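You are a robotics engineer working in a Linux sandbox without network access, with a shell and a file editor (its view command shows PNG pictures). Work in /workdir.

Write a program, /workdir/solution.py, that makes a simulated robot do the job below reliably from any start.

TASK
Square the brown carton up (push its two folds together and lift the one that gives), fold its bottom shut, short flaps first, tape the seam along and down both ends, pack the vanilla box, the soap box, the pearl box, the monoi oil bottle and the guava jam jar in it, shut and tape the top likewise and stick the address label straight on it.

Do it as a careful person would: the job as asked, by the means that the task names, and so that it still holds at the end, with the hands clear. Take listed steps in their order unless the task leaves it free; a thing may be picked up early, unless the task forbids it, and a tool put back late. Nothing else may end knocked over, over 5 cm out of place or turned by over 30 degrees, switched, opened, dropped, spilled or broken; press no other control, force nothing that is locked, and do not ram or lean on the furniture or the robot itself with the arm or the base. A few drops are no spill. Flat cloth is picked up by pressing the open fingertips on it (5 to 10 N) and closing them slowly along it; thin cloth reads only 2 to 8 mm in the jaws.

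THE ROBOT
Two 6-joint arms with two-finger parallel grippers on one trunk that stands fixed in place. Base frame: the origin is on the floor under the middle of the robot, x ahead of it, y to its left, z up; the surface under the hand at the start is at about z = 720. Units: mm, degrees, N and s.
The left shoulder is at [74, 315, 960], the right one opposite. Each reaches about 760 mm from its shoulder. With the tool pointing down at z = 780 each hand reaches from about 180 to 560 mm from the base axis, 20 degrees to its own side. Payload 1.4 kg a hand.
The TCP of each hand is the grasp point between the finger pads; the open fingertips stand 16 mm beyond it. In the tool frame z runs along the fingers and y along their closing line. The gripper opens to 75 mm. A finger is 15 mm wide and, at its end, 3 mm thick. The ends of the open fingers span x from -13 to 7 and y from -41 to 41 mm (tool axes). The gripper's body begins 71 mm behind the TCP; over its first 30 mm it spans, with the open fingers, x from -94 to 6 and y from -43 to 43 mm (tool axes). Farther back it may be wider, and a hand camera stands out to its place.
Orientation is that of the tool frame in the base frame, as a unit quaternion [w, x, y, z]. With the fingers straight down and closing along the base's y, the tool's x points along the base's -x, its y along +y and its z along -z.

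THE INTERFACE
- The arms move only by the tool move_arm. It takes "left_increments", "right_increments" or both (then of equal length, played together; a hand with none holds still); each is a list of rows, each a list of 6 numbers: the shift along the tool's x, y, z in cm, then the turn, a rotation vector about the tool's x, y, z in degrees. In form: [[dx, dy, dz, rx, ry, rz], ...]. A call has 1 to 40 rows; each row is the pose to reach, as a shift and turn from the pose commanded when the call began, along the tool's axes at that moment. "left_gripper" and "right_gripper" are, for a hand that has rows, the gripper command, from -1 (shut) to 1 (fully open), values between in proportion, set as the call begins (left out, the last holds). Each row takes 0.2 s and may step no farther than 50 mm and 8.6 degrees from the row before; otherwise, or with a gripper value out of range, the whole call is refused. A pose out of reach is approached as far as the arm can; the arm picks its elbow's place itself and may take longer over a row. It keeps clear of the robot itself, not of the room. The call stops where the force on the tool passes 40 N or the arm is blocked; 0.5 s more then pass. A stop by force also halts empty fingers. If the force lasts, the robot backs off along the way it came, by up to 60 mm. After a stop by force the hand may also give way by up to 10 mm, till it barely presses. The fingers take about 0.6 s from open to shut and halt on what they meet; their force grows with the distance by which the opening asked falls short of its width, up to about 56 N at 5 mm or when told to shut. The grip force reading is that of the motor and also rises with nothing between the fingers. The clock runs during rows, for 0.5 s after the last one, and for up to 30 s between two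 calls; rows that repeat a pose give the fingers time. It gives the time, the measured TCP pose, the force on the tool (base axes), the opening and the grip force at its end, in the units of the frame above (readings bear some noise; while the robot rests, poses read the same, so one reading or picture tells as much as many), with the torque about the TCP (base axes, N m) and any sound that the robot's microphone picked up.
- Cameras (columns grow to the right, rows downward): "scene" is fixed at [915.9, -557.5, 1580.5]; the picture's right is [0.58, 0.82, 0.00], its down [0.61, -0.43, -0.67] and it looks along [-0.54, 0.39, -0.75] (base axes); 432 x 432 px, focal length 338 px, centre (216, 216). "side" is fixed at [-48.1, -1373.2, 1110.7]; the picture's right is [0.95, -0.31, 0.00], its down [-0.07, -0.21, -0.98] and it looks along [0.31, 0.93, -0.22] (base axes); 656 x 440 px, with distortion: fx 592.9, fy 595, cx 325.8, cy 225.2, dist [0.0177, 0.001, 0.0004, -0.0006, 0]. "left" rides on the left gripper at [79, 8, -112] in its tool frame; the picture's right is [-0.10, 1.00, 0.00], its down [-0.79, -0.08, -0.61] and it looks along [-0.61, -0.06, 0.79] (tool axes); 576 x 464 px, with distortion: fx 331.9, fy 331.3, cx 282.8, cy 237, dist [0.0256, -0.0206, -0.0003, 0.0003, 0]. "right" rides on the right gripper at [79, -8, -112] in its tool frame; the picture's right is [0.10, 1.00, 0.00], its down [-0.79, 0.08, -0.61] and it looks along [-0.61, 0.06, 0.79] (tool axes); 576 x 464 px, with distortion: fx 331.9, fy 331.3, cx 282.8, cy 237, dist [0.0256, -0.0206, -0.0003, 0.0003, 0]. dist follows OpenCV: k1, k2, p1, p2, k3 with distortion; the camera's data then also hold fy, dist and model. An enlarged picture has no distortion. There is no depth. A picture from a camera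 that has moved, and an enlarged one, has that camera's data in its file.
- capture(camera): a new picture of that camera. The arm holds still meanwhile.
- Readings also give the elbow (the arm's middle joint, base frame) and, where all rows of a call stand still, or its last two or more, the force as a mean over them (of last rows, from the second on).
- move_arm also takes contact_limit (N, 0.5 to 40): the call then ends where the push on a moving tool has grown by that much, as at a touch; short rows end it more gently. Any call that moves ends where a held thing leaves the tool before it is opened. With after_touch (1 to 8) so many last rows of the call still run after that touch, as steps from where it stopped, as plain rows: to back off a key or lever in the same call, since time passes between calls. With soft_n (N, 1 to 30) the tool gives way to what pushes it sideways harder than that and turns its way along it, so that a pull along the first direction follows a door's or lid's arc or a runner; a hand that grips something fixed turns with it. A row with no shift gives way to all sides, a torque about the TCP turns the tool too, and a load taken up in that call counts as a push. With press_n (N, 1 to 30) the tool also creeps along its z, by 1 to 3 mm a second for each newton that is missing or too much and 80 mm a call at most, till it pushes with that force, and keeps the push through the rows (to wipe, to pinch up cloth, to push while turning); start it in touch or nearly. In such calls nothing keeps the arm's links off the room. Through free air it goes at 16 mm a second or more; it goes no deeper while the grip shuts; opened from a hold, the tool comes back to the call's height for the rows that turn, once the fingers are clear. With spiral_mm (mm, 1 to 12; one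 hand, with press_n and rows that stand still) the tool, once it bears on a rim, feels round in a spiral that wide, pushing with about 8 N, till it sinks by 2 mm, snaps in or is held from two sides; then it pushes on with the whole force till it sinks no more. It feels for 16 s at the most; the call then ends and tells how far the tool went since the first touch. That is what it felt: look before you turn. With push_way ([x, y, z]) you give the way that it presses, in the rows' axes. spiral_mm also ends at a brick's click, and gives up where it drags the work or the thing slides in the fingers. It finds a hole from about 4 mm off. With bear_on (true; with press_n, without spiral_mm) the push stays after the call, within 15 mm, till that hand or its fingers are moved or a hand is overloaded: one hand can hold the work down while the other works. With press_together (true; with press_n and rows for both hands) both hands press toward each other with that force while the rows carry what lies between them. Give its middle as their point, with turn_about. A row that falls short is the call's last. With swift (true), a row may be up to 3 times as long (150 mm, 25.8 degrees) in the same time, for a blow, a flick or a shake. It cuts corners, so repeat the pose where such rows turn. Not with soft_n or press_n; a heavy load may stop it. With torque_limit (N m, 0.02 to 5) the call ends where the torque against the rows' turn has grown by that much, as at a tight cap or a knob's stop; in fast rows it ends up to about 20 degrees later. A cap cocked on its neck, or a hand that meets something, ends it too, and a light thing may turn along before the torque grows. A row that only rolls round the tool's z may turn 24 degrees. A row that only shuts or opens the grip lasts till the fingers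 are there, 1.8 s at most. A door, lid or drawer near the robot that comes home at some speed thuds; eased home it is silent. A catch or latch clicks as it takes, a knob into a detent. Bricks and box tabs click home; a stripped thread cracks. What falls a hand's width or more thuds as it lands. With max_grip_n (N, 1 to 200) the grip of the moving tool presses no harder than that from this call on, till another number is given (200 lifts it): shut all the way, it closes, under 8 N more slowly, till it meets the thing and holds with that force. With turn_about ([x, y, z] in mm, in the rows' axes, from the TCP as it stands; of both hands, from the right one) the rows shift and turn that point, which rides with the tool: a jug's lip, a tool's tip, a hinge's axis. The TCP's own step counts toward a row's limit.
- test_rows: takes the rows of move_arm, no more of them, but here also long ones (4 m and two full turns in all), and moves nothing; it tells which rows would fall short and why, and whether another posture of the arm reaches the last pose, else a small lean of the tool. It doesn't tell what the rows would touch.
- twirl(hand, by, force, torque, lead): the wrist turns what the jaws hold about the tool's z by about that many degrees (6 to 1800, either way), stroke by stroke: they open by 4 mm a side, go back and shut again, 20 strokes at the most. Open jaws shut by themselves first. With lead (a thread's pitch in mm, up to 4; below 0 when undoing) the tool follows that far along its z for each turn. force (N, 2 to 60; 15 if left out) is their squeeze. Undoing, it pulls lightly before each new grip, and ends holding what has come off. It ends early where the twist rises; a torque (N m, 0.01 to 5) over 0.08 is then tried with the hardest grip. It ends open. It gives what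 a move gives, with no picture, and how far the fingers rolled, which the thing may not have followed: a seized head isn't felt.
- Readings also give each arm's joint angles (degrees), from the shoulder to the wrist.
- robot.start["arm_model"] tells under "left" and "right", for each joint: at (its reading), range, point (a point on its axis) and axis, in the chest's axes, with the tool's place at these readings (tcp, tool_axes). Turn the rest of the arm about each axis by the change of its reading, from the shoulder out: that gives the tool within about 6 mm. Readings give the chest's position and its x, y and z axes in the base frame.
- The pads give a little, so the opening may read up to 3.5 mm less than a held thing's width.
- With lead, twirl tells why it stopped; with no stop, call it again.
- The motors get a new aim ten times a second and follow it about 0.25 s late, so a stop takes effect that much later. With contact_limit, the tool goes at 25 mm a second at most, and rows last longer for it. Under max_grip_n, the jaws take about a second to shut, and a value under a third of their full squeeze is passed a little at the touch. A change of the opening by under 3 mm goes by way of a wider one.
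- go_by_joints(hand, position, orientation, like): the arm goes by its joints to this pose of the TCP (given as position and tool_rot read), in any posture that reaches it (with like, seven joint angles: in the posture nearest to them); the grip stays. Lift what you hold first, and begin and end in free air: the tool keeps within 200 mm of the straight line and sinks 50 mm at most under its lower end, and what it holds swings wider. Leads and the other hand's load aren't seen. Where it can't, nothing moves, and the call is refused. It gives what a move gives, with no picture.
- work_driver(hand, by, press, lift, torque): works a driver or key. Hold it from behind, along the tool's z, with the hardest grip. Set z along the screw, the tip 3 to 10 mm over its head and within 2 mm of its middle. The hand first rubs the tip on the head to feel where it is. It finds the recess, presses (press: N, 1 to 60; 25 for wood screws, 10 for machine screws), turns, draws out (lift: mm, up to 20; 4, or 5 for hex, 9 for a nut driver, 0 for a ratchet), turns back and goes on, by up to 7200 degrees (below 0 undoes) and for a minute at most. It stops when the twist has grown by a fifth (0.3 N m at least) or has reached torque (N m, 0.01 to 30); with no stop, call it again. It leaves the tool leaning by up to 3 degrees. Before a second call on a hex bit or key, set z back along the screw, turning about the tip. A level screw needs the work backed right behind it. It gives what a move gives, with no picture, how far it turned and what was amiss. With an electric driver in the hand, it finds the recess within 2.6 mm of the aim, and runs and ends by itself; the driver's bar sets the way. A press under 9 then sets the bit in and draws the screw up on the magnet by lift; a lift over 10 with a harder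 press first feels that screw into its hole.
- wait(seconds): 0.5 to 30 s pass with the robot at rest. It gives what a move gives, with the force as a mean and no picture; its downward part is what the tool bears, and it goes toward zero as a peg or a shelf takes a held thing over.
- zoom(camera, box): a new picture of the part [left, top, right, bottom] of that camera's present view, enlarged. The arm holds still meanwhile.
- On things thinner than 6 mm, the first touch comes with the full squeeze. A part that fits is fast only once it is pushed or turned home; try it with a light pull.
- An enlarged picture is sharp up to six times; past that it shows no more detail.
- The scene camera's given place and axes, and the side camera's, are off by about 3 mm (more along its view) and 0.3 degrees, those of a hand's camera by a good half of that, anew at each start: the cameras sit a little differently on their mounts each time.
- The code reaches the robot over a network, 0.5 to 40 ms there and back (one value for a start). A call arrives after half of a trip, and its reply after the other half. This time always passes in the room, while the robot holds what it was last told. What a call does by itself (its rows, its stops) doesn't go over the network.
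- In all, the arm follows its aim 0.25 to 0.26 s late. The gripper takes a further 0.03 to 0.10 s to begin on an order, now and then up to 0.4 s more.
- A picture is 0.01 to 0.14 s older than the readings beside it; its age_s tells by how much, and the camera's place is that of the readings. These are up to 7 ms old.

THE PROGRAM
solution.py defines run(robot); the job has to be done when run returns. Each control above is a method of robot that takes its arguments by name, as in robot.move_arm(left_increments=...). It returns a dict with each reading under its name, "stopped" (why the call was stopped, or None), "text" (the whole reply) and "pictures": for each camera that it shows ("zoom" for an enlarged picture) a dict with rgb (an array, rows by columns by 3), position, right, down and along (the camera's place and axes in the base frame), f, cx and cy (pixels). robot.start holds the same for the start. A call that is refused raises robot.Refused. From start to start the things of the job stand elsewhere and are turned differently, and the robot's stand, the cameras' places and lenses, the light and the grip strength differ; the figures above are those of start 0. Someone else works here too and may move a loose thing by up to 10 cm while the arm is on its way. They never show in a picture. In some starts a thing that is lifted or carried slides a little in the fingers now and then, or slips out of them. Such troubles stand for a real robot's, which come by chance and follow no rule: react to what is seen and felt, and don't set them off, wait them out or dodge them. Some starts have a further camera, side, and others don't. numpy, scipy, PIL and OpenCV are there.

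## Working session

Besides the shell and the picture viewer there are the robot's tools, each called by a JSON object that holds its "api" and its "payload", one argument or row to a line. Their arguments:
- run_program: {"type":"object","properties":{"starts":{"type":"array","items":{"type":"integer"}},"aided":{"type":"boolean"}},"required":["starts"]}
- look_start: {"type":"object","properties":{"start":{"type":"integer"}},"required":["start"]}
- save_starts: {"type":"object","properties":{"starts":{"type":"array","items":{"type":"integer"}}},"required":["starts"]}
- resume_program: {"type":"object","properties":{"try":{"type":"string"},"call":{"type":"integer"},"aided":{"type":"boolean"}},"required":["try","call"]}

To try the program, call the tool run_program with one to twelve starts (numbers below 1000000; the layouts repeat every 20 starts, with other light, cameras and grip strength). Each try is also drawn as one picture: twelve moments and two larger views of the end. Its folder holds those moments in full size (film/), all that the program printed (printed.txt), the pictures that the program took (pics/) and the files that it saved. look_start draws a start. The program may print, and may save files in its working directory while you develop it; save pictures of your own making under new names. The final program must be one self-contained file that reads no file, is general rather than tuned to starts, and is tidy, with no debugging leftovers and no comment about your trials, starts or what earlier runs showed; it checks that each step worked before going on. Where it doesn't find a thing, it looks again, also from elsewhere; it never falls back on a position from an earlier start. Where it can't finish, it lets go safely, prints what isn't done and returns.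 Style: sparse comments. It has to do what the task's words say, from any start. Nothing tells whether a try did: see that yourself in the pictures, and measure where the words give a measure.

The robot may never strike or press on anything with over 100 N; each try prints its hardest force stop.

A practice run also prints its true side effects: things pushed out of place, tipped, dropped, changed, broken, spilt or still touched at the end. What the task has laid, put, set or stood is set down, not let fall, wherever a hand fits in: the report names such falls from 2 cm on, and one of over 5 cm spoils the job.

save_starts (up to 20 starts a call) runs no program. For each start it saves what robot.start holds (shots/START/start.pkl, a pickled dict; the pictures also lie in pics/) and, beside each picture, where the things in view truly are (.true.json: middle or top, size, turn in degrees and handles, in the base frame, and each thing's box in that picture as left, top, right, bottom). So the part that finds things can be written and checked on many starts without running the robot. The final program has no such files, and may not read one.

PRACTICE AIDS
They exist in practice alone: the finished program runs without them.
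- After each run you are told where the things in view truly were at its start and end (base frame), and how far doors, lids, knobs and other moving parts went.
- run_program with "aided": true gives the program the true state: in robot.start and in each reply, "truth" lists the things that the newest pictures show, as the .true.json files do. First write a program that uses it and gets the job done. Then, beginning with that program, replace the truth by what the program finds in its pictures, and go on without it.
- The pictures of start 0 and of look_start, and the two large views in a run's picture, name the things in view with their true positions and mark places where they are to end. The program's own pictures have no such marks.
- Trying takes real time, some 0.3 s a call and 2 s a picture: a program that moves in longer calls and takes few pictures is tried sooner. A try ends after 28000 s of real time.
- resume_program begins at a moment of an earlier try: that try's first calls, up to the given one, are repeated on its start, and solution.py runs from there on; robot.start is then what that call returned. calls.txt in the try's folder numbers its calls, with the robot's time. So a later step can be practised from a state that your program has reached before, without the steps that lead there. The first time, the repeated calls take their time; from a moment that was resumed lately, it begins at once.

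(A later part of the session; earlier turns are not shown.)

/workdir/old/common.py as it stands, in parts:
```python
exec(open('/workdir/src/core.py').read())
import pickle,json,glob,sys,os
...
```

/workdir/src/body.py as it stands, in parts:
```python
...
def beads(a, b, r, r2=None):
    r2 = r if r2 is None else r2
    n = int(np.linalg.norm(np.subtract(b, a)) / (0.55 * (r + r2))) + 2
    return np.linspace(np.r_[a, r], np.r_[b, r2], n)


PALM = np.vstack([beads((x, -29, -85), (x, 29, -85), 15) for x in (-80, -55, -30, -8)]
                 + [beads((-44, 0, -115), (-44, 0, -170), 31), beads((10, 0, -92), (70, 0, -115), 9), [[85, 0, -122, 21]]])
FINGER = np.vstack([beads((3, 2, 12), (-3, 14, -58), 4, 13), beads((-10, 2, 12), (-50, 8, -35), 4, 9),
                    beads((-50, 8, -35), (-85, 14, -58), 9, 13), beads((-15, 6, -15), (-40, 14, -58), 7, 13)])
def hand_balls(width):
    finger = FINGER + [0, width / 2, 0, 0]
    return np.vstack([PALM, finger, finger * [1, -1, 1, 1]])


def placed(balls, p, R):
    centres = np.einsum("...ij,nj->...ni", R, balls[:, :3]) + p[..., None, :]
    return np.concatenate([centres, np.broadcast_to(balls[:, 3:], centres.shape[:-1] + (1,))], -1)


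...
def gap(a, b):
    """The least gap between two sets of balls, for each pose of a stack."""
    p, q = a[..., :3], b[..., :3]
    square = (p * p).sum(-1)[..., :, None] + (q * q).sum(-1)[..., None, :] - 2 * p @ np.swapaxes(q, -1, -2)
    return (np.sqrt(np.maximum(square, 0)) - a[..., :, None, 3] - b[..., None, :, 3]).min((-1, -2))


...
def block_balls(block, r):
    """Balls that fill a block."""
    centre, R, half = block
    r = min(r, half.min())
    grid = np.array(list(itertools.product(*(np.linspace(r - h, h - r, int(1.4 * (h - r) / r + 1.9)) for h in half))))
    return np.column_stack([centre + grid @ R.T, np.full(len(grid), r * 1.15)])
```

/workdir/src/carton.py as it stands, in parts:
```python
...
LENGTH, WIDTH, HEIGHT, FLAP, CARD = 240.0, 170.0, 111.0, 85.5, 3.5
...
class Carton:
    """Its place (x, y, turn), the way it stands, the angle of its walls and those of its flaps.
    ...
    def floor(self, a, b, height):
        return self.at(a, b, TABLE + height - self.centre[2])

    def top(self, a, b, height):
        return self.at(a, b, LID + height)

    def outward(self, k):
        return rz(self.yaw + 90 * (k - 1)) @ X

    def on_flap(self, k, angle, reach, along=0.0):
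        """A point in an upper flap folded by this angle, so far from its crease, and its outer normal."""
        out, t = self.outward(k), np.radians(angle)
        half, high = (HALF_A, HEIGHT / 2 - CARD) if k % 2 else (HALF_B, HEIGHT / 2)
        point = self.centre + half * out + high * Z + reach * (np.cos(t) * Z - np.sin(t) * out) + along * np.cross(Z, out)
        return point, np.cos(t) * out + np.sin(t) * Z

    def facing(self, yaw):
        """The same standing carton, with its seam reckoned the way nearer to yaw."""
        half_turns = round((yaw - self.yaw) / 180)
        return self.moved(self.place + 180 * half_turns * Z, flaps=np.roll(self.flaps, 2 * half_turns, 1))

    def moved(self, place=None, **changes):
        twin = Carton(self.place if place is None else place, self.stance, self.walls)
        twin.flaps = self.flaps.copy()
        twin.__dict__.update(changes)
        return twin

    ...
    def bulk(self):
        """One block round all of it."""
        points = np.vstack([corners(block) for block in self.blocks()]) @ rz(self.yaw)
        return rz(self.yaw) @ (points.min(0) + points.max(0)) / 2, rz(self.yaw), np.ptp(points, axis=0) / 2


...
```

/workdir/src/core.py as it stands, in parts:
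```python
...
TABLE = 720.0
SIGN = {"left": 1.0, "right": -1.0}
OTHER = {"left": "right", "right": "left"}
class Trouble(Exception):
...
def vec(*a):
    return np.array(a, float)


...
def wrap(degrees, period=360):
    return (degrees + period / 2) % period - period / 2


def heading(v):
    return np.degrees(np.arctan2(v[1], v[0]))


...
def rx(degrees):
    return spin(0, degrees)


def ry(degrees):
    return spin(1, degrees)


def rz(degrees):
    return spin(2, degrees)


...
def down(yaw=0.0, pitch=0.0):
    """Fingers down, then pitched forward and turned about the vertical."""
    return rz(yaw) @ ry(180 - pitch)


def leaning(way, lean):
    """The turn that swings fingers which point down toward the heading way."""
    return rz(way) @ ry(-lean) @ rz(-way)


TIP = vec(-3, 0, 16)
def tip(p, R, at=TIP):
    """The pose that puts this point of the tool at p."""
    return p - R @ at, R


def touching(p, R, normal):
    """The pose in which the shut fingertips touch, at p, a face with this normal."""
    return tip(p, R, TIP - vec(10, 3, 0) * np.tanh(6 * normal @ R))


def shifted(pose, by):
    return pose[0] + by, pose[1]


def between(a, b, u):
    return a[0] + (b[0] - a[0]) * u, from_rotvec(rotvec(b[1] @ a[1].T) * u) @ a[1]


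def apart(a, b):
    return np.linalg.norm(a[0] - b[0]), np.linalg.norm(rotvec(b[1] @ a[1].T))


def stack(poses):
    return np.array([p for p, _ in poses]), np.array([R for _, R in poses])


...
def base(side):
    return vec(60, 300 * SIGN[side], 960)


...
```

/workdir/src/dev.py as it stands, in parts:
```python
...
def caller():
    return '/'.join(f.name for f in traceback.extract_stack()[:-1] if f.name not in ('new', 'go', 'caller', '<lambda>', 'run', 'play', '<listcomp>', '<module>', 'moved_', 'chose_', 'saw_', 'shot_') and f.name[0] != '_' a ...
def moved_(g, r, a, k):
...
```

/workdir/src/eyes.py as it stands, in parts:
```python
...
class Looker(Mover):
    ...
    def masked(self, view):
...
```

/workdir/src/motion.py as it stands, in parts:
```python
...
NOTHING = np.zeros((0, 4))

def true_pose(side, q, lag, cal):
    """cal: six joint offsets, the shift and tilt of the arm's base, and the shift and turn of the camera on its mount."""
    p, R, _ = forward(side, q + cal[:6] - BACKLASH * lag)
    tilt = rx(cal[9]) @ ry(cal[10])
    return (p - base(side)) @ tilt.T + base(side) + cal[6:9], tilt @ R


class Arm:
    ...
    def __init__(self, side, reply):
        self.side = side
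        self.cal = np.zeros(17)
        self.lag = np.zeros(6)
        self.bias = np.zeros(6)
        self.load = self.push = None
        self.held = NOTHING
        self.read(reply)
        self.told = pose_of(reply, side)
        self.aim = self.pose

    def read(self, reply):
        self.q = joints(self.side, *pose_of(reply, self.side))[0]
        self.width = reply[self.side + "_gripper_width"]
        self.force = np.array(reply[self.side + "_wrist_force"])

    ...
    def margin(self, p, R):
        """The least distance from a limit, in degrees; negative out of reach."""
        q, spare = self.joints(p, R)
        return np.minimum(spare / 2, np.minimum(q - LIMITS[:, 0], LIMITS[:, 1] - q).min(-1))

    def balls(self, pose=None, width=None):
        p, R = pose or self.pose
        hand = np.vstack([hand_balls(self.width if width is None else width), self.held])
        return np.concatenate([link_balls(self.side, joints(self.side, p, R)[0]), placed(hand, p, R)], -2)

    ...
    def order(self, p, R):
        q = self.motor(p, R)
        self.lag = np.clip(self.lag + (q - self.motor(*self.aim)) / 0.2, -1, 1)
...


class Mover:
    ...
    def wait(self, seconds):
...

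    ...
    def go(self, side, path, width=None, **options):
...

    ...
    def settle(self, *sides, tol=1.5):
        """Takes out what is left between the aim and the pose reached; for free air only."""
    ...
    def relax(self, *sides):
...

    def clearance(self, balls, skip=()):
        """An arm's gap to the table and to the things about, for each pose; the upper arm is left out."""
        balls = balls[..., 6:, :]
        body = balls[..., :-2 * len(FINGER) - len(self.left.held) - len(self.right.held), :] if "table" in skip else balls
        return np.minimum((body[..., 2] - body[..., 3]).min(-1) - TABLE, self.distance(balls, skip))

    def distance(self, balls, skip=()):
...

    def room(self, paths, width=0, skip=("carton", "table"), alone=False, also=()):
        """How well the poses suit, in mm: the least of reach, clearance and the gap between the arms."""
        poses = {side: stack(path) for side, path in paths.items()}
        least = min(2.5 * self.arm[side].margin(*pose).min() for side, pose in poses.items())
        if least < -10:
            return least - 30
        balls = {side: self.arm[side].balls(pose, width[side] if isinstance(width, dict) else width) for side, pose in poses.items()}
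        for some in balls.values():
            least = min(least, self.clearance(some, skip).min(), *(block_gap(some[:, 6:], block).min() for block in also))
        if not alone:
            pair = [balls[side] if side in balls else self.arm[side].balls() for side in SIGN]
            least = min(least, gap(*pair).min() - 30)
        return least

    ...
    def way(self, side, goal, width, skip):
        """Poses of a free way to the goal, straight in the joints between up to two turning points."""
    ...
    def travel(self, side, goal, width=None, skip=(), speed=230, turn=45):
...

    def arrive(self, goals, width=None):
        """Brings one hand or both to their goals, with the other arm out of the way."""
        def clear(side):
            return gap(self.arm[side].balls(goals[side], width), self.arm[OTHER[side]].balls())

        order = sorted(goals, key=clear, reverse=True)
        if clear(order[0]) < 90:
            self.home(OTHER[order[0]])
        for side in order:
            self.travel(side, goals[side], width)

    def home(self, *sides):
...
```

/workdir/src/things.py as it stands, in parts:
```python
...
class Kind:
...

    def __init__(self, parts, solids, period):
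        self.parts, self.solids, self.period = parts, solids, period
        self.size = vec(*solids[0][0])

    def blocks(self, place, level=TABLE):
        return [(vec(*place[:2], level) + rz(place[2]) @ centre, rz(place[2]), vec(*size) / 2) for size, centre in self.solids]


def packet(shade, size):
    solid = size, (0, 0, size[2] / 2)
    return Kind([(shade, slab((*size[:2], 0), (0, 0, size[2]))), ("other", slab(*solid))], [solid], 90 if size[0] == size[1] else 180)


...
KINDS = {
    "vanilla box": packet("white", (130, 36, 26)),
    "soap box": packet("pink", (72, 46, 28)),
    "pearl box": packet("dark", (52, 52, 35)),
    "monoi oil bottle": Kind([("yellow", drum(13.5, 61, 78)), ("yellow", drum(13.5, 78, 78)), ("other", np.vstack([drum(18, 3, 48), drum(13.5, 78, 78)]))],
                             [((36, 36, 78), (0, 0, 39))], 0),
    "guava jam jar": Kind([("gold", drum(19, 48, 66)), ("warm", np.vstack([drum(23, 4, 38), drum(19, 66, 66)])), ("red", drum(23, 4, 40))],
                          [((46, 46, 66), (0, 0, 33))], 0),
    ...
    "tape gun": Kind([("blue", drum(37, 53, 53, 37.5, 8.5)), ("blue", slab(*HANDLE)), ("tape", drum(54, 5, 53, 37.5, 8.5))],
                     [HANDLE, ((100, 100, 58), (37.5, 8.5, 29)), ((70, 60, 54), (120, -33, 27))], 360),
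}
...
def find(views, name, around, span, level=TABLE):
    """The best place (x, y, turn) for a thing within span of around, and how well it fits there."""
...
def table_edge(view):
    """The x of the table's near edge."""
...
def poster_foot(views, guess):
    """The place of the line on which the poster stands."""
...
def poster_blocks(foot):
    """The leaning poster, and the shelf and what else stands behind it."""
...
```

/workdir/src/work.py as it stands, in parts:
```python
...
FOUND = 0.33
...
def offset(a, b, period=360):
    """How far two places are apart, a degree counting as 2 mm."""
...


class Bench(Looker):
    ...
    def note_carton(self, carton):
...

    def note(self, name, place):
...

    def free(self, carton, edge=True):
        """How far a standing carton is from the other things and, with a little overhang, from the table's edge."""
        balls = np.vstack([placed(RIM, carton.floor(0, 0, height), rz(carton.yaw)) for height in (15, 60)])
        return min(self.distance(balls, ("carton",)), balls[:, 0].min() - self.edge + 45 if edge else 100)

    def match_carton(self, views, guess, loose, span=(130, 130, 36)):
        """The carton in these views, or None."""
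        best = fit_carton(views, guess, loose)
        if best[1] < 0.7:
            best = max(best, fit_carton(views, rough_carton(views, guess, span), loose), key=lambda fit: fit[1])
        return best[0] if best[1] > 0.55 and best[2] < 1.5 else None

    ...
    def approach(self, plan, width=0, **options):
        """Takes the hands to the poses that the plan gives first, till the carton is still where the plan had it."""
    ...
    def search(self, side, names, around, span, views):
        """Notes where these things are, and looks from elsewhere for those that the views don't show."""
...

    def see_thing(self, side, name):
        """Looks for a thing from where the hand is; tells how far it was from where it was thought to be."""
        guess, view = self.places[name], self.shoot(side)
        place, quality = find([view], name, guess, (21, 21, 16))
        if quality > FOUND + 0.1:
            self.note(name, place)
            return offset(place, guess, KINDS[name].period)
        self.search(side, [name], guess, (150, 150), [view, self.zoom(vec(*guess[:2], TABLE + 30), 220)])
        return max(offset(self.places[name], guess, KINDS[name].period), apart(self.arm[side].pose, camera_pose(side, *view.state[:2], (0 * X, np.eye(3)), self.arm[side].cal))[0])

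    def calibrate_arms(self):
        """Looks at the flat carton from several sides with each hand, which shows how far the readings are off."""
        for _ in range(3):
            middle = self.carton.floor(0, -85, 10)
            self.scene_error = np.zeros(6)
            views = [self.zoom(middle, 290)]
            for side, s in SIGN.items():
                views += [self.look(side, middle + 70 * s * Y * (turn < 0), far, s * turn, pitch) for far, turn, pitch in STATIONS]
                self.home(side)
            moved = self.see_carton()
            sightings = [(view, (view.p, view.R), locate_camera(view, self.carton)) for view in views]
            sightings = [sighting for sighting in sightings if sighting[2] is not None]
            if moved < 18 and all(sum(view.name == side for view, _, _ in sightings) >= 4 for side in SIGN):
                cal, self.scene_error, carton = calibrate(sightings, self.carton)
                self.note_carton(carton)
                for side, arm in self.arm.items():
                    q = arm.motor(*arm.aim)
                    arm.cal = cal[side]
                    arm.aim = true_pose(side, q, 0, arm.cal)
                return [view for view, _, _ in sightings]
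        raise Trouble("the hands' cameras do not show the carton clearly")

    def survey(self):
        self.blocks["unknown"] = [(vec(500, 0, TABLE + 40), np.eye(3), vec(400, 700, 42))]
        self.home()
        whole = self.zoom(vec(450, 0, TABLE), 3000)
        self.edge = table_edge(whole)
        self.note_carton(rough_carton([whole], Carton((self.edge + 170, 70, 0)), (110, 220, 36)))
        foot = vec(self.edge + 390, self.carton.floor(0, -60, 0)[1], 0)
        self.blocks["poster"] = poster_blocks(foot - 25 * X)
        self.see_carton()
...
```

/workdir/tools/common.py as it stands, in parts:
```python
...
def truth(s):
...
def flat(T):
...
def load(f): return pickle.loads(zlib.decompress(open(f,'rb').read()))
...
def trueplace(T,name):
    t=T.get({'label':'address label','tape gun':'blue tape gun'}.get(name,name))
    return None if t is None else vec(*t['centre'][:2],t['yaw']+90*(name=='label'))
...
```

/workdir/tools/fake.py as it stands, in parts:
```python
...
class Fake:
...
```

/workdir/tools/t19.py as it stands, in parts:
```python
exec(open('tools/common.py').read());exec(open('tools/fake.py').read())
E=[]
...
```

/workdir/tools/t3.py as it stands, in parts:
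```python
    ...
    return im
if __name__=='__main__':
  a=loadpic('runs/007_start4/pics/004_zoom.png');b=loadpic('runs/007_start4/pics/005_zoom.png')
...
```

```bash
cd /workdir && python3 - <<'E'
import re
def sub(f,a,b):
    s=open(f).read(); assert a in s,(f,a); open(f,'w').write(s.replace(a,b,1))
f='src/motion.py'
sub(f,'''    def balls(self, pose=None, width=None):
        p, R = pose or self.pose
        hand = np.vstack([hand_balls(self.width if width is None else width), self.held])''','''    def balls(self, pose=None, width=None, held=NOTHING):
        p, R = pose or self.pose
        hand = np.vstack([hand_balls(self.width if width is None else width), self.held, held])''')
sub(f,'''        body = balls[..., :-2 * len(FINGER) - len(self.left.held) - len(self.right.held), :] if "table" in skip else balls''','''        body = balls[..., :13 + len(PALM), :] if "table" in skip else balls''')
sub(f,'''skip=("carton", "table"), alone=False, also=()):''','''skip=("carton", "table"), alone=False, also=(), held=NOTHING):''')
sub(f,'''self.arm[side].balls(pose, width[side] if isinstance(width, dict) else width) for side''','''self.arm[side].balls(pose, each(width, side), held if side == list(paths)[-1] else NOTHING) for side''')
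sub(f,'''def true_pose(''','''def each(value, side):
    return value[side] if isinstance(value, dict) else value


def true_pose(''')
sub(f,'''    def arrive(self, goals, width=None):
        """Brings one hand or both to their goals, with the other arm out of the way."""
        def clear(side):
            return gap(self.arm[side].balls(goals[side], width), self.arm[OTHER[side]].balls())
''','''    def arrive(self, goals, width=None):
        """Brings one hand or both to their goals, with the other arm out of the way."""
        def clear(side):
            return gap(self.arm[side].balls(goals[side], each(width, side)), self.arm[OTHER[side]].balls())
''')
sub(f,'''        if clear(order[0]) < 90:
            self.home(OTHER[order[0]])
        for side in order:
            self.travel(side, goals[side], width)''','''        if clear(order[0]) < 90 and not self.arm[OTHER[order[0]]].push:
            self.home(OTHER[order[0]])
        for side in order:
            self.travel(side, goals[side], each(width, side))''')
f='src/core.py'
sub(f,'''def between(a, b, u):''','''def backed(pose, by):
    return pose[0] - by * pose[1][:, 2], pose[1]


def relative(pose, other):
    """The other pose, in the axes of the first."""
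    return pose[1].T @ (other[0] - pose[0]), pose[1].T @ other[1]


def carrying(hold, p, R, at=0 * X):
    """The pose of the tool that gives a held thing the axes R and puts its point at on p."""
    return tip(p, R @ hold[1].T, hold[0] + hold[1] @ at)


def between(a, b, u):''')
f='src/things.py'
sub(f,'''def packet(shade''','''    def balls(self, hold):
        return placed(self.filling, *hold)


def standing(place, level=TABLE):
    return vec(*place[:2], level), rz(place[2])


def packet(shade''')
sub(f,'''for size, centre in self.solids]


    def balls''','''for size, centre in self.solids]

    def balls''')
sub(f,'''        self.size = vec(*solids[0][0])
''','''        self.size = vec(*solids[0][0])
        self.filling = np.vstack([block_balls(block, 24) for block in self.blocks(0 * X, 0)])
''')
f='src/work.py'
s=open(f).read()
s=re.sub(r'RIM = .*\n','SKIN = np.array(list(itertools.product(np.linspace(-1, 1, 9), (0,), np.linspace(-1, 1, 4))))\n',s)
a=s.index('    def free(');b=s.index('    def match_carton')
s=s[:a]+'''    def free(self, carton):
        """How far the carton is from the other things and, with a little overhang, from the table's edge."""
        points = np.vstack([centre + (SKIN * half) @ R.T for centre, R, half in carton.blocks()])
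        foot = points[points[:, 2] < TABLE + 12, 0].min() - self.edge
        return min(self.distance(np.column_stack([points, np.full(len(points), 3)]), ("carton",)), foot + 40)

'''+s[b:]
a=s.index('    def see_thing(');b=s.index('    def calibrate_arms')
s=s[:a]+'''    def see_thing(self, side, name):
        """Looks for a thing from where the hand is, then from elsewhere; True if it was about where it was thought to be."""
        guess, view = self.places[name], self.shoot(side)
        place, quality = find([view], name, guess, (21, 21, 16))
        if quality > FOUND + 0.1:
            self.note(name, place)
            return True
        aim = self.arm[side].aim
        self.search(side, [name], guess, (150, 150), [view, self.zoom(vec(*guess[:2], TABLE + 30), 220)])
        return offset(self.places[name], guess, KINDS[name].period) < 25 and apart(aim, self.arm[side].aim)[0] < 1

    def pick(self, side, name, plan, opening, width, force):
        """Takes hold of a thing, by the grasp that the plan gives for its place, and lifts it a little."""
        arm, kind = self.arm[side], KINDS[name]
        for _ in range(6):
            grasp = plan()
            self.arrive({side: backed(grasp(self.places[name]), 100)}, opening)
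            if not self.see_thing(side, name):
                continue
            pose = grasp(self.places[name])
            self.go(side, [shifted(backed(pose, 15), 35 * Z), shifted(pose, 25 * Z)], speed=100)
            self.settle(side)
            self.go(side, pose, speed=50)
            self.settle(side)
            arm.hold = relative(arm.pose, standing(self.places[name]))
            if abs(self.grip(side, 0, force) - width + 1.5) < 5:
                arm.load = kind.weight * Z, arm.hold[0] + arm.hold[1] @ kind.middle
                self.go(side, shifted(pose, 40 * Z), speed=60)
                if arm.width > width - 7:
                    arm.held = kind.balls(arm.hold)
                    del self.blocks[name]
                    return
            self.let_go(side, opening)
            self.go(side, [shifted(pose, 45 * Z), shifted(backed(pose, 80), 30 * Z)])
        raise Trouble("the %s cannot be picked up" % name)

    def let_go(self, side, opening):
        self.grip(side, opening)
        self.arm[side].load, self.arm[side].held = None, NOTHING

    def lower(self, side, pose, opening):
        """Sets down what the hand holds, from just above this pose, and lets go."""
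        self.settle(side)
        self.arm[side].load = None
        self.go(side, shifted(pose, -1.5 * Z), speed=35, hold=1)
        self.let_go(side, opening)

    def put(self, side, name, place, opening):
        pose = carrying(self.arm[side].hold, *standing(place))
        self.arrive({side: shifted(pose, 100 * Z)})
        self.go(side, shifted(pose, 20 * Z), speed=100)
        self.lower(side, pose, opening)
        self.note(name, place)
        self.go(side, [shifted(pose, 45 * Z), shifted(backed(pose, 50), 60 * Z)], speed=100)

'''+s[b:]
open(f,'w').write(s)
f='src/things.py'
sub(f,'''    def __init__(self, parts, solids, period):
        self.parts, self.solids, self.period = parts, solids, period
''','''    def __init__(self, parts, solids, period, weight=0.8, middle=(0, 0, 20)):
        self.parts, self.solids, self.period, self.weight, self.middle = parts, solids, period, weight, vec(*middle)
''')
sub(f,'''((70, 60, 54), (120, -33, 27))], 360),''','''((70, 60, 54), (120, -33, 27))], 360, 4.2, (20, 0, 29)),''')
sub('src/motion.py','self.load = self.push = None','self.load = self.push = self.hold = None')
E
cat > src/fold.py <<'E'


# Squaring, turning and folding the carton

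FORK = 24.0
CORNER = vec(7, 0, 16)
SQUARING = {"left": 0, "right": FORK}


def stop_pose(carton, along, pitch, out=0.0, up=0.0):
    """The shut fingertips on the table, against the left fold."""
    return tip(carton.floor(along, 125 + out, up), rz(carton.yaw) @ rx(-30) @ down(0, pitch), CORNER)


def fork_pose(carton, along, pitch, angle, out=0.0, up=0.0, lean=None):
    """The parted fingers astride the right fold, when the walls stand at this angle."""
    lean = lean or np.interp(angle, (15, 70, 90, 135), (10, 35, 40, 25))
    t, l = np.radians([max(angle, 1), lean])
    inner = min(FORK / np.cos(l), FORK * (np.sin(l) / np.tan(t) + np.cos(l)) - CARD * np.sin(t))
    point = carton.floor(along, inner - out - LENGTH / 2 - WIDTH * np.cos(t), 7 + WIDTH * np.sin(t) + up)
    return tip(point, rz(carton.yaw) @ rx(lean) @ down(0, pitch), CORNER + FORK / 2 * Y)


def slid(carton, a=0.0, b=0.0):
    return carton.moved(carton.place + rz(carton.yaw) @ vec(a, b, 0))


def by_hand(pairs):
    return {side: [pair[side] for pair in pairs] for side in SIGN}


class Turn:
    """A way to take the carton between the fingertips of both hands, turn it end over end and set it down elsewhere."""

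    def __init__(self, stance, yaw, half, spread, leans, rolls, heights, force):
        self.stance, self.yaw, self.half, self.spread = stance, yaw, half, spread
        self.leans, self.rolls, self.heights, self.force = leans, rolls, heights, force

    def hands(self, place, lean, height, part, gap=0.0):
        lean, roll = lean + np.interp(part, (0, 1), self.leans), np.interp(part, (0, 1), self.rolls)
        middle, R = standing(place, TABLE + height)
        return {side: tip(middle + s * (self.half + gap) * R[:, 1], R @ ry(-lean) @ rx(-s * self.spread) @ down() @ rz(-s * roll))
                for side, s in SIGN.items()}

    def path(self, start, end, lean):
        low, high, last = self.heights
        return ([self.hands(start, lean, low, 0)] + [self.hands(start + (end - start) * u, lean, high, u) for u in np.linspace(0, 1, 7)]
                + [self.hands(end, lean, last, 1)])

    def result(self, place):
        return Carton(place + self.yaw * Z, self.stance, 90.0)


FLIP = Turn("legs", 90, 122, 50, (30, 0), (-30, 52), (87, 182, 141), 7)
OVER = Turn("upright", 0, 88, 55, (55, 0), (-55, 95), (126, 197, 70), 7)
SLIDE = Turn("upright", 0, 88, 50, (20, 20), (0, 0), (62, 62, 62), 10)


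def flap_of(carton, side, short):
    return max((1, 3) if short else (0, 2), key=lambda k: SIGN[side] * carton.outward(k)[1])


def flap_pose(carton, side, short, option, angle, reach=None, gap=0.0):
    """The shut fingertips on the outer face of the flap on this hand's side; a reach below 0 is on its wall."""
    s, k, (lean, turn, along) = SIGN[side], flap_of(carton, side, short), option
    ahead = heading(carton.outward(k)) - 90 * s
    if short:
        R = leaning(ahead, lean) @ down(ahead - s * (90 - turn), np.interp(angle, (0, 110, 150), (46, 35, 12)))
    else:
        R = rz(ahead) @ rx(-s * (28 + turn)) @ down(0, 25 + lean)
    reach = (66 if short else np.interp(angle, (50, 90), (72, 62))) if reach is None else reach
    point, normal = carton.on_flap(k, angle, reach, -s * along)
    return touching(point + (CARD / 2 + gap) * normal, R, normal)


def pinch_pose(carton, k, way, pitch, along, up=0.0):
    return carton.on_flap(k, carton.flaps[0, k], 68, along)[0] + up * Z, down(carton.yaw + way, pitch)


class Folder(Bench):
    def squaring_room(self, carton, along, left_pitch, right_pitch, shift):
        there = slid(carton, b=-shift)
        stops = [stop_pose(c, along, left_pitch, *at) for c, at in ((carton, (5, 60)), (carton, (5, 0)), (carton, ()), (there, (0, 14)))]
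        forks = [fork_pose(c, along, right_pitch, *at) for c, at in ((carton, (carton.walls, 8, 60)), (carton, (carton.walls, 8)), (carton, (88,)), (there, (88,)))]
        room = self.room({"left": stops, "right": forks}, SQUARING)
        if room > -10:
            room = min(room, self.room({"right": [fork_pose(there, along, right_pitch, angle) for angle in (110, 135)]}, FORK, alone=True),
                       self.distance(block_balls(there.moved(walls=135).bulk(), 40), ("carton", "poster")) + 25)
        return room

    def plan_squaring(self, carton):
        return self.choose(lambda *option: self.squaring_room(carton, *option), (0, -25, 25, -45), (0, 15, 30), (0, 15, 30),
                           (110,) if carton.walls < 5 else (0, 55, 110), enough=12, cost=lambda a, l, r, shift: 0.04 * (abs(a) + l + r) + 0.01 * shift)

    def slide_flat(self, a, b):
        """Slides the flat carton along the table under the fingertips of both hands."""
        def poses(carton, up):
            return {side: tip(carton.floor(-10, across, 11 + up), down(carton.yaw - 15 * SIGN[side], 25), CORNER)
                    for side, across in (("left", 50), ("right", -210))}

        self.approach(lambda: (poses(self.carton, 80), None))
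        self.move(**poses(self.carton, 0), speed=60)
        for arm in self.arm.values():
            arm.push = -8 * Z, TIP
        self.move(**poses(self.carton, 0), hold=1)
        self.note_carton(slid(self.carton, a, b))
        self.move(**poses(slid(self.carton, 0.1 * a, 0.1 * b), 0), speed=40, hold=1)
        self.relax()
        self.move(**poses(self.carton, 80))
        self.see_carton()

    def make_room(self):
        """Slides the flat carton to where the hands can get at both of its folds."""
        def score(a, b):
            carton = slid(self.carton, a, b)
            return min(self.free(carton) + 8, self.plan_squaring(carton)[1])

        for _ in range(2):
            if self.carton.walls < 5 and self.plan_squaring(self.carton)[1] < 6:
                by, _ = self.choose(score, (0, -30, -60, 25), (0, -25, 25, -50, 50), enough=12, cost=lambda a, b: 0.04 * np.hypot(a, b))
                if any(by):
                    self.slide_flat(*by)

    def raise_walls(self, squeeze):
        """Pushes the folds together, lifts the right one and holds the walls well past square till the creases have set."""
        def plan():
            self.make_room()
            along, left_pitch, right_pitch, _ = option = self.plan_squaring(self.carton)[0]
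            return {"left": stop_pose(self.carton, along, left_pitch, 8, 90),
                    "right": fork_pose(self.carton, along, right_pitch, self.carton.walls, 8, 90)}, option

        def stop(*at):
            return stop_pose(carton, along, left_pitch, *at)

        def fork(*at, **lean):
            return fork_pose(carton, along, right_pitch, *at, **lean)

        def lift(angle, inward, onward, up=None):
            force = rz(carton.yaw) @ rx(-angle) @ vec(0, inward, onward)
            self.right.push = force, TIP
            if up is None:
                return self.go("right", fork(angle), speed=60, hold=1)
            self.left.push = force * vec(-1, -1, 0) - Z * (up < 2), TIP
            self.move(stop(0, up), fork(angle), speed=60, hold=1)

        along, left_pitch, right_pitch, shift = self.approach(plan, SQUARING, loose=(12, 4, 4))
        carton, start = self.carton, self.carton.walls
        self.move(stop(6, 20), fork(start, 8, 20))
        self.settle("left", "right")
        self.move(stop(3, 0), fork(start, 8, -2), speed=40)
        self.move(stop(0, 1), fork(start, 0, -2), speed=40)
        if start < 12:
            for force, up in ((10, -2), (10, 12), (squeeze - 4, 12), (squeeze, 12)):
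                across = rz(carton.yaw) @ Y * force
                self.left.push, self.right.push = (-across - Z, TIP), (across, TIP)
                self.move(stop(0, 1), fork(start, 0, up), speed=40, hold=1)
        for angle, force in ((12, squeeze - 2), (25, 11), (45, 8), (65, 7), (88, 5)):
            if angle > min(start, 87):
                lift(angle, force, 2, 1)
        if shift:
            lift(88, 2, 1, 15)
            carton = slid(carton, b=-shift - 10)
            lift(88, 2, 0, 15)
            lift(88, 7, 2, 15)
            p, R = self.left.pose
            carton = slid(carton, b=(p + R @ CORNER - carton.centre) @ rz(carton.yaw)[:, 1] - 126)
        self.relax("left")
        self.go("left", [stop(30, 40), stop(90, 190)])
        self.note_carton(carton.moved(walls=92.0))
        self.home("left")
        for angle, force in ((100, 6), (118, 4), (135, 3)):
            lift(angle, force, 2)
        self.wait(30)
        self.relax()
        self.go("right", [fork(angle, 0, 12, lean=30) for angle in (125, 110, 100, 90)] + [fork(90, 40, 30, lean=30), fork(90, 110, 60, lean=30)], speed=80)

    def square(self):
        for squeeze in (18, 21, 24, 24):
            self.raise_walls(squeeze)
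            self.see_carton(loose=(20, 4, 4))
            if abs(self.carton.walls - 92) < 9:
                return
        raise Trouble("the carton does not stay square")

    def turn_carton(self, turn, suits, *ranges):
        """Turns the carton with both hands and sets it down where it suits what comes next."""
        def path_room(place, lean):
            return self.room(by_hand(turn.path(self.carton.place, place, lean) + [turn.hands(self.carton.place, lean, turn.heights[0], 0, 25),
                                                                                turn.hands(place, lean, turn.heights[2], 1, 25)]))

        def best_lean(place):
            return self.choose(lambda lean: path_room(place, lean), (0, 10, 20, -10, 30), enough=12, cost=lambda lean: 0.1 * abs(lean))

        def score(*place):
            carton = turn.result(vec(*place))
            return least(lambda: self.free(carton), lambda: best_lean(vec(*place))[1], lambda: suits(carton))

        def plan():
            place = vec(*self.choose(score, *ranges, enough=12, cost=rank(*ranges))[0])
            lean = best_lean(place)[0][0]
            return turn.hands(self.carton.place, lean, turn.heights[0] + 50, 0, 45), (place, lean)

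        def squeeze(yaw):
            for side, s in SIGN.items():
                self.arm[side].push = rz(yaw) @ Y * -s * turn.force, TIP

        if self.carton.stance != "lying":
            self.note_carton(self.carton.facing(0))
        place, lean = self.approach(plan)
        start, (low, _, last) = self.carton.place, turn.heights
        path = turn.path(start, place, lean)
        self.move(**turn.hands(start, lean, low, 0, 15))
        self.settle("left", "right")
        self.move(**path[0], speed=40)
        squeeze(start[2])
        self.move(**by_hand(path[:2]), speed=80, hold=1)
        squeeze((start[2] + place[2]) / 2)
        self.move(**by_hand(path[2:-1] + [turn.hands(place, lean, last + 20 * (turn is not SLIDE), 1)]), speed=80, turn=30)
        self.move(**path[-1], speed=30, hold=1)
        self.relax()
        self.move(**by_hand([turn.hands(place, lean, last, 1, 20), turn.hands(place, lean, last + 40, 1, 60)]), speed=60)
        self.note_carton(turn.result(place))

    def stand_up(self):
        """Stands the carton on its top flaps, bottom up."""
        self.turn_carton(FLIP, self.short_room, self.edge_range(400, 100), (0, 30, -30, 60, -60), (0, 10, -10))
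        self.see_carton(loose=(4, 8, 4))

    def edge_range(self, best, inset):
        """Distances from the robot at which the carton may stand, the better ones first."""
        return sorted(np.arange(max(self.edge + inset, 310), max(self.edge + 240, 470), 20), key=lambda x: abs(x - best))

    def flap_room(self, carton, side, short, option):
        k, panels = flap_of(carton, side, short), carton.blocks()
        path = [flap_pose(carton, side, short, option, angle) for angle in ((50, 90, 120, 145) if short else (50, 90))]
        path += [flap_pose(carton, side, short, option, 0, reach, 25) for reach in (-8, 70)]
        return self.room({side: path}, alone=True, also=[panels[4 + (k + 1) % 4], panels[4 + (k + 3) % 4]] if short else ())

    def plan_flaps(self, carton, short):
        """For each hand how it is best held to fold its flap, and the room that leaves."""
        ranges = ((0, 10, 20), (0, 20), (0, -20, 20)) if short else ((0, 12, -12), (0, 10), (0, -30))
        plans = {side: self.choose(lambda *option: self.flap_room(carton, side, short, option), *ranges, enough=15,
                                   cost=lambda lean, turn, along: 0.1 * (abs(lean) + turn + abs(along))) for side in SIGN}
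        return {side: plan[0] for side, plan in plans.items()}, min(plan[1] for plan in plans.values())

    def short_room(self, carton):
        return self.plan_flaps(carton.moved(flaps=carton.flaps * [[0], [1]]), True)[1]

    def fold(self, side, short, option, angles, force, weight=0.0):
        """Folds a flap through these angles, while the other hand pushes against that and presses down with weight."""
        carton, other = self.carton, self.arm[OTHER[side]]
        for before, angle in zip(angles, angles[1:]):
            normal = carton.on_flap(flap_of(carton, side, short), angle, 0)[1]
            self.arm[side].push = -force * normal - np.interp(angle, (95, 125), (0, 3)) * Z, TIP
            other.push = force * normal * vec(1, 1, 0) * (angle < 90) - weight * Z, TIP
            path = [flap_pose(carton, side, short, option, a) for a in ((before + angle) / 2, angle)]
            self.move(**{side: path, other.side: other.aim}, speed=80, hold=1)
        carton.flaps[0, flap_of(carton, side, short)] = 90

    def come_to_flaps(self, short, side):
        """Brings one hand to its flap and the other to the wall across from it; gives the way each is held."""
        def poses(options, gap, up=0):
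            angle = self.carton.flaps[0, flap_of(self.carton, side, short)]
            return {side: shifted(flap_pose(self.carton, side, short, options[side], angle, None, gap), up * Z),
                    OTHER[side]: shifted(flap_pose(self.carton, OTHER[side], short, options[OTHER[side]], 0, -8, gap), up * Z)}

        def plan():
            options = self.plan_flaps(self.carton, short)[0]
            return poses(options, 45, 25), options

        options = self.approach(plan)
        self.move(**poses(options, 14), speed=80)
        self.settle("left", "right")
        self.move(**poses(options, -1), speed=40)
        return options

    def fold_short(self):
        """Bends each short flap well into the carton and holds it there, so that it stays down."""
        deepest = 145 if self.carton.stance == "legs" else 138
        for attempt in range(6):
            angles = {side: self.carton.flaps[0, flap_of(self.carton, side, True)] for side in SIGN}
            side = min(SIGN, key=angles.get)
            if angles[side] > 78:
                return
            option = self.come_to_flaps(True, side)[side]
            self.fold(side, True, option, [angles[side]] + [a for a in (15, 40, 65, 90, 115, deepest) if a > angles[side] + 5], 5)
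            self.wait(20 if attempt < 2 else 30)
            self.relax()
            back = [flap_pose(self.carton, side, True, option, angle, gap=gap) for angle, gap in ((120, 3), (95, 8), (70, 20), (30, 45))]
            self.move(**{side: back, OTHER[side]: backed(self.arm[OTHER[side]].aim, 50)}, speed=80)
            self.see_carton(side, loose=(2, 20, 4))
        raise Trouble("the short flaps do not stay down")

    def drag_path(self, place, side, k, way, pitch, along):
        return [pinch_pose(self.carton.moved(self.carton.place + (place - self.carton.place) * u), k, way, pitch, along, up)
                for u, up in ((0, 0), (0, 45), (0.25, 20), (0.5, 20), (0.75, 20), (1, 45), (1, 0))]

    def plan_drag(self, place):
        """The best way to take the carton there by a long flap."""
        steps = [self.carton.moved(self.carton.place + (place - self.carton.place) * u) for u in (0.25, 0.5, 0.75)]
        ways = [way for way in (0, 180) if abs(wrap((self.carton.yaw + place[2]) / 2 + way)) < 110]
        option, room = self.choose(lambda side, *option: self.room({side: self.drag_path(place, side, *option)}, 40, alone=True),
                                   SIGN, (0, 2), ways, (30, 15, 45), (0, -50, 50), enough=15,
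                                   cost=lambda side, k, way, pitch, along: 0.05 * abs(pitch - 30) + 0.06 * abs(along))
        return option, min(room, *(self.free(step) + 10 for step in steps))

    def drag(self, place, lift):
        def plan():
            side, *option = self.plan_drag(place)[0]
            self.home(OTHER[side])
            return {side: pinch_pose(self.carton, *option, 75)}, (side, option)

        side, option = self.approach(plan, 50)
        path = self.drag_path(place, side, *option)
        self.go(side, path[1])
        self.settle(side)
        self.go(side, path[0], speed=60)
        if self.grip(side, 0, 25) > 1:
            self.go(side, [shifted(path[0], lift * Z)] + [shifted(pose, (lift - 20) * Z) for pose in path[2:5]] + [shifted(path[6], lift * Z)], speed=70, turn=25)
            self.go(side, shifted(path[6], -Z), speed=35, hold=1)
            self.note_carton(self.carton.moved(place))
        self.grip(side, 50)
        self.go(side, shifted(self.arm[side].aim, 55 * Z))
        self.see_carton(side)

    def bring(self, suits, *ranges, lift=15):
        """Moves the open carton till it stands where it suits what comes next."""
        def nearest(x, y, yaw):
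            return vec(x, y, self.carton.yaw + wrap(yaw - self.carton.yaw, 180))

        def score(*place):
            carton = self.carton.moved(nearest(*place))
            return least(lambda: self.free(carton), lambda: suits(carton), lambda: self.plan_drag(carton.place)[1])

        for attempt in range(4):
            now = suits(self.carton)
            if now > 10 - 2 * attempt:
                return
            place, room = self.choose(score, *ranges, enough=15, cost=rank(*ranges))
            if room < now + 3:
                break
            self.drag(nearest(*place), lift)
        if suits(self.carton) < -5:
            raise Trouble("there is no place for the carton within reach")
E
python3 - <<'E'
def sub(f,a,b):
    s=open(f).read(); assert a in s,(f,a); open(f,'w').write(s.replace(a,b,1))
sub('/workdir/src/motion.py','''def true_pose(''','''def least(*rooms):
    """The least of these rooms; the later ones are not worked out once one is hopeless."""
    value = np.inf
    for room in rooms:
        value = min(value, room())
        if value < -10:
            return value - 50
    return value


def rank(*ranges):
    """A cost by which the options that come first in their ranges are preferred."""
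    return lambda *option: 0.4 * sum(list(values).index(value) for values, value in zip(ranges, option))


def true_pose(''')
E
cat > src/tape.py <<'E'


# Shutting the long flaps and taping the seam

ROLLER = vec(141.5, -50.5, 29)
GUN_GRASP = vec(-48, -17, 24)
NOSE_DOWN = np.array([[0, 1, 0], [0, 0, -1], [-1, 0, 0]], float)
# The roller's way: along the seam, above the top, the gun's lean, and the push along the seam and downward
FAR_END = ((152, 30, 26, 0, 0), (150, -42, 20, 0, 0), (135, -44, 20, 0, 0), (135, -44, 20, -5, 0), (135, -8, 26, -5, 0))
FAR_TOP = ((138, 6, 28, 0, 0), (132, 20, 30, 0, 0), (116, 20, 32, 0, 0), (116, 12, 32, 0, 9), (45, 12, 30, -2, 9))
NEAR_TOP = ((-116, 12, 34, -2, 9),)
NEAR_END = ((-122, 20, 36, 0, 0), (-146, 14, 42, 0, 0), (-145, -10, 48, 0, 0), (-135, -10, 48, 6, 0), (-135, -50, 52, 6, 0))
CUT = ((-135, -50, 44, 6, 0), (-138, -50, 36, 6, 0), (-141, -50, 28, 6, 0))
AWAY = ((-172, -40, 32, 0, 0), (-172, 40, 32, 0, 0))


def gun_grasp(place, slant):
    origin, R = standing(place)
    return origin + R @ GUN_GRASP, R @ down(0, slant)


def gun_hold(slant):
    return relative(gun_grasp(0 * X, slant), standing(0 * X))


def roller_pose(carton, hold, skews, a, height, lean, *_):
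    return carrying(hold, carton.top(a, 0, height), rz(carton.yaw + np.interp(a, (-120, 120), skews)) @ ry(-lean) @ NOSE_DOWN, ROLLER)


def straddle_pose(carton, turn, pitch, height):
    """The open fingers, one on each long flap, near the end."""
    return tip(carton.top(-96, 0, height), down(carton.yaw + turn, pitch), vec(5, 0, 16))


def pin_pose(carton, turn, pitch, height):
    return tip(carton.top(25, 45, height), down(carton.yaw + turn, pitch), CORNER)


class Taper(Folder):
    def plan_roller(self, carton, holds):
        def score(hold, near, far):
            path = [roller_pose(carton, holds[hold], (near, far), *at) for at in FAR_END[:2] + FAR_END[-1:] + NEAR_TOP + NEAR_END[1:] + CUT[-1:] + AWAY]
            return self.room({"right": path}, 22, alone=True, held=KINDS["tape gun"].balls(holds[hold]))

        return self.choose(score, holds, (0, 5), (0, -5), enough=12, cost=lambda hold, near, far: 0.3 * (near - far) + 0.1 * (40 - hold))

    def plan_beside(self, carton, pose, width, rows, turns, hold):
        """How the left hand is best held on the carton while the gun goes through these rows."""
        def score(*option):
            return self.room({"left": [pose(carton, *option, height) for height in (0, 70) for _ in rows], "right": guns * 2},
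                             {"left": width, "right": 22}, held=KINDS["tape gun"].balls(hold)) + 15

        guns = [roller_pose(carton, hold, (0, 0), *at) for at in rows]
        return self.choose(score, turns, (38, 46, 28), enough=20, cost=rank(turns, (38, 46, 28)))

    def plan_straddle(self, carton):
        return self.plan_beside(carton, straddle_pose, 75, FAR_TOP[-1:], (0, -12, -24), gun_hold(38))

    def plan_pin(self, carton):
        return self.plan_beside(carton, pin_pose, 0, NEAR_TOP + CUT[-1:], (-90, -70, -50), gun_hold(38))

    def gun_room(self, carton, slant):
        pose = gun_grasp(self.places["tape gun"], slant)
        path = [pose, backed(pose, 100), shifted(pose, 100 * Z)]
        return self.room({"right": path}, 50, ("carton", "table", "tape gun"), True, [carton.bulk()])

    def tape_room(self, carton):
        carton = carton.facing(0).moved(flaps=carton.flaps * [[0], [1]] + [[90], [0]])
        holds = {slant: gun_hold(slant) for slant in (40, 35)}
        return least(lambda: self.plan_roller(carton, holds)[1], lambda: self.gun_room(carton, 38), lambda: self.plan_flaps(carton, False)[1],
                     lambda: self.plan_straddle(carton)[1], lambda: self.plan_pin(carton)[1])

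    def shut_long(self):
        """Folds the long flaps one after the other; they spring back halfway, and the left hand then holds both down."""
        for _ in range(4):
            options = self.come_to_flaps(False, "left")
            carton = self.carton
            right, left = carton.flaps[0, ::2]
            self.fold("left", False, options["left"], [left] + [a for a in (15, 40, 65, 90) if a > min(left + 5, 80)], 6)
            self.relax("right")
            self.left.push = -10 * Z, TIP
            self.move(self.left.aim, [flap_pose(carton, "right", False, options["right"], *at) for at in ((0, -8, 20), (0, 40, 20), (right, None, 12), (right,))], speed=80)
            self.fold("right", False, options["right"], [right] + [a for a in (15, 40, 65, 90) if a > min(right + 5, 80)], 6, 12)
            self.wait(20)
            self.relax()
            self.move(**{side: [flap_pose(carton, side, False, options[side], angle, gap=gap) for angle, gap in ((75, 4), (55, 8), (35, 20), (20, 60))] for side in SIGN}, speed=80)
            carton.flaps[0, ::2] = 53
            self.note_carton(carton)
            self.travel("right", backed(gun_grasp(self.places["tape gun"], 38), 180), 50)
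            option = self.approach(lambda: ({"left": straddle_pose(self.carton, *self.plan_straddle(self.carton)[0], 95)}, self.plan_straddle(self.carton)[0]),
                                   75, loose=(1.5, 14, 4))
            if self.carton.flaps[0, ::2].min() < 38:
                continue
            self.go("left", straddle_pose(self.carton, *option, 55), speed=80)
            self.settle("left")
            self.go("left", straddle_pose(self.carton, *option, 35), speed=50)
            self.left.push = -15 * Z, TIP
            self.go("left", straddle_pose(self.carton, *option, -1), speed=40, hold=2)
            self.carton.flaps[0] = 90
            self.see_carton("left", stay=True)
            p, R = self.left.pose
            if (p + R @ vec(5, 0, 16) - self.carton.top(0, 0, 0))[2] < 8:
                return option
            self.relax()
            self.go("left", straddle_pose(self.carton, *option, 95), speed=80)
            self.carton.flaps[0, ::2] = 45
            self.see_carton("left", loose=(1.5, 25, 4))
        raise Trouble("the long flaps do not shut")

    def see_gun(self):
        """Measures how the gun lies in the hand."""
        views = [self.shoot("left"), self.shoot("right"), self.zoom(self.right.pose[0], 200)]

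    def roll(self, rows, skews):
        """Takes the roller through these rows; those with the same push go in one move."""
        arm = self.right
        for (onward, weight), group in itertools.groupby(rows, lambda row: row[3:]):
            arm.push = rz(self.carton.yaw) @ vec(onward, 0, -weight), arm.hold[0] + arm.hold[1] @ ROLLER
            self.go("right", [roller_pose(self.carton, arm.hold, skews, *row) for row in group], speed=50, turn=20, hold=1)

    def tape(self, straddle):
        def plan():
            return lambda place: gun_grasp(place, slant)

        slant = self.plan_roller(self.carton, {slant: gun_hold(slant) for slant in (40, 35)})[0][0]
        self.pick("right", "tape gun", plan, 50, 22, 200)
        self.go("right", shifted(self.right.aim, 120 * Z), speed=100)
        skews = self.plan_roller(self.carton, {slant: self.right.hold})[0][1:]
        self.travel("right", roller_pose(self.carton, self.right.hold, skews, 130, 45, 28), speed=140, turn=28)
        self.settle("right")
        self.see_gun()
        self.roll(FAR_END + FAR_TOP, skews)
        self.relax("left")
        self.go("left", [straddle_pose(self.carton, *straddle, 20), shifted(straddle_pose(self.carton, *straddle, 50), rz(self.carton.yaw) @ vec(-30, 130, 0))])
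        self.home("left")
        self.roll(NEAR_TOP, skews)
        pin = self.plan_pin(self.carton)[0]
        self.travel("left", pin_pose(self.carton, *pin, 45), 0)
        self.go("left", pin_pose(self.carton, *pin, 0), speed=50)
        self.left.push = rz(self.carton.yaw) @ vec(-3, 0, -11), TIP
        self.go("left", self.left.aim)
        self.roll(NEAR_END + CUT, skews)
        self.left.push = -8 * Z, TIP
        self.roll(AWAY, skews)
        self.relax()
        self.go("left", pin_pose(self.carton, *pin, 60))
        self.put("right", "tape gun", self.places["tape gun"], 50)

    def to_taping(self):
        self.bring(self.tape_room, self.edge_range(430, 110), (-100, -60, -140, -20, 20, 60), (15, 25, 5, 35, -5), lift=15 * (self.carton.stance == "legs"))
        self.note_carton(self.carton.facing(0))

    def seal(self):
        self.tape(self.shut_long())
E
cat > src/pack.py <<'E'


# Packing and labelling

FLOOR = TABLE + 6
# For each thing: its place in the carton, the height and width at which it is gripped, and the force
SLOTS = {
    "vanilla box": ((-42, 41), 21, 36, 14),
    "soap box": ((78, -34), 21, 46, 14),
    "pearl box": ((80, 28), 23, 52, 14),
    "guava jam jar": ((-12, -37), 58, 38, 25),
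    "monoi oil bottle": ((19, 0), 69, 27, 25),
}


def good_grasp(name, place, turn, pitch, along):
    """turn is from the thing's long side; for a round thing it is the heading itself."""
    R = rz(place[2] + turn)
    return vec(*place[:2], TABLE + SLOTS[name][1]) + along * R[:, 0], R @ down(0, pitch)


def slot_path(carton, name, pitch, along, turn, tilt):
    """From above the flaps down to the thing's place; it enters near the middle and tilted, for the sake of reach."""
    (a, b), height = SLOTS[name][:2]
    a += along

    def pose(a, b, up, tilt):
        return carton.floor(a, b, FLOOR - TABLE + height + up), down(carton.yaw + turn, pitch + tilt)

    return [pose(a + 0.6 * tilt, 0.4 * b, 215, tilt), pose(a + 0.5 * tilt, 0.6 * b, 145, 0.7 * tilt), pose(a + 0.2 * tilt, b, 78, 0.3 * tilt),
            pose(a, b, 20, 0), pose(a, b, 0, 0)]


def label_grasp(place, turn, roll, inward=12, up=1.0):
    return tip(vec(*place[:2], TABLE + 75 + up) + rz(place[2]) @ X * (inward - 57), down(place[2] + turn, 60) @ rz(roll))


# The label hangs from the fingers: its far end touches first, then it is bowed down. Along, height and pitch.
LAYING = ((-25, 110, 62), (-25, 80, 62), (-25, 66, 62), (-32, 55, 62), (-42, 42, 62), (-50, 26, 60), (-54, 16, 56))
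LEAVING = ((-62, 15, 56), (-70, 16, 56), (-80, 18, 56), (-105, 22, 56))
LABEL_B = 40


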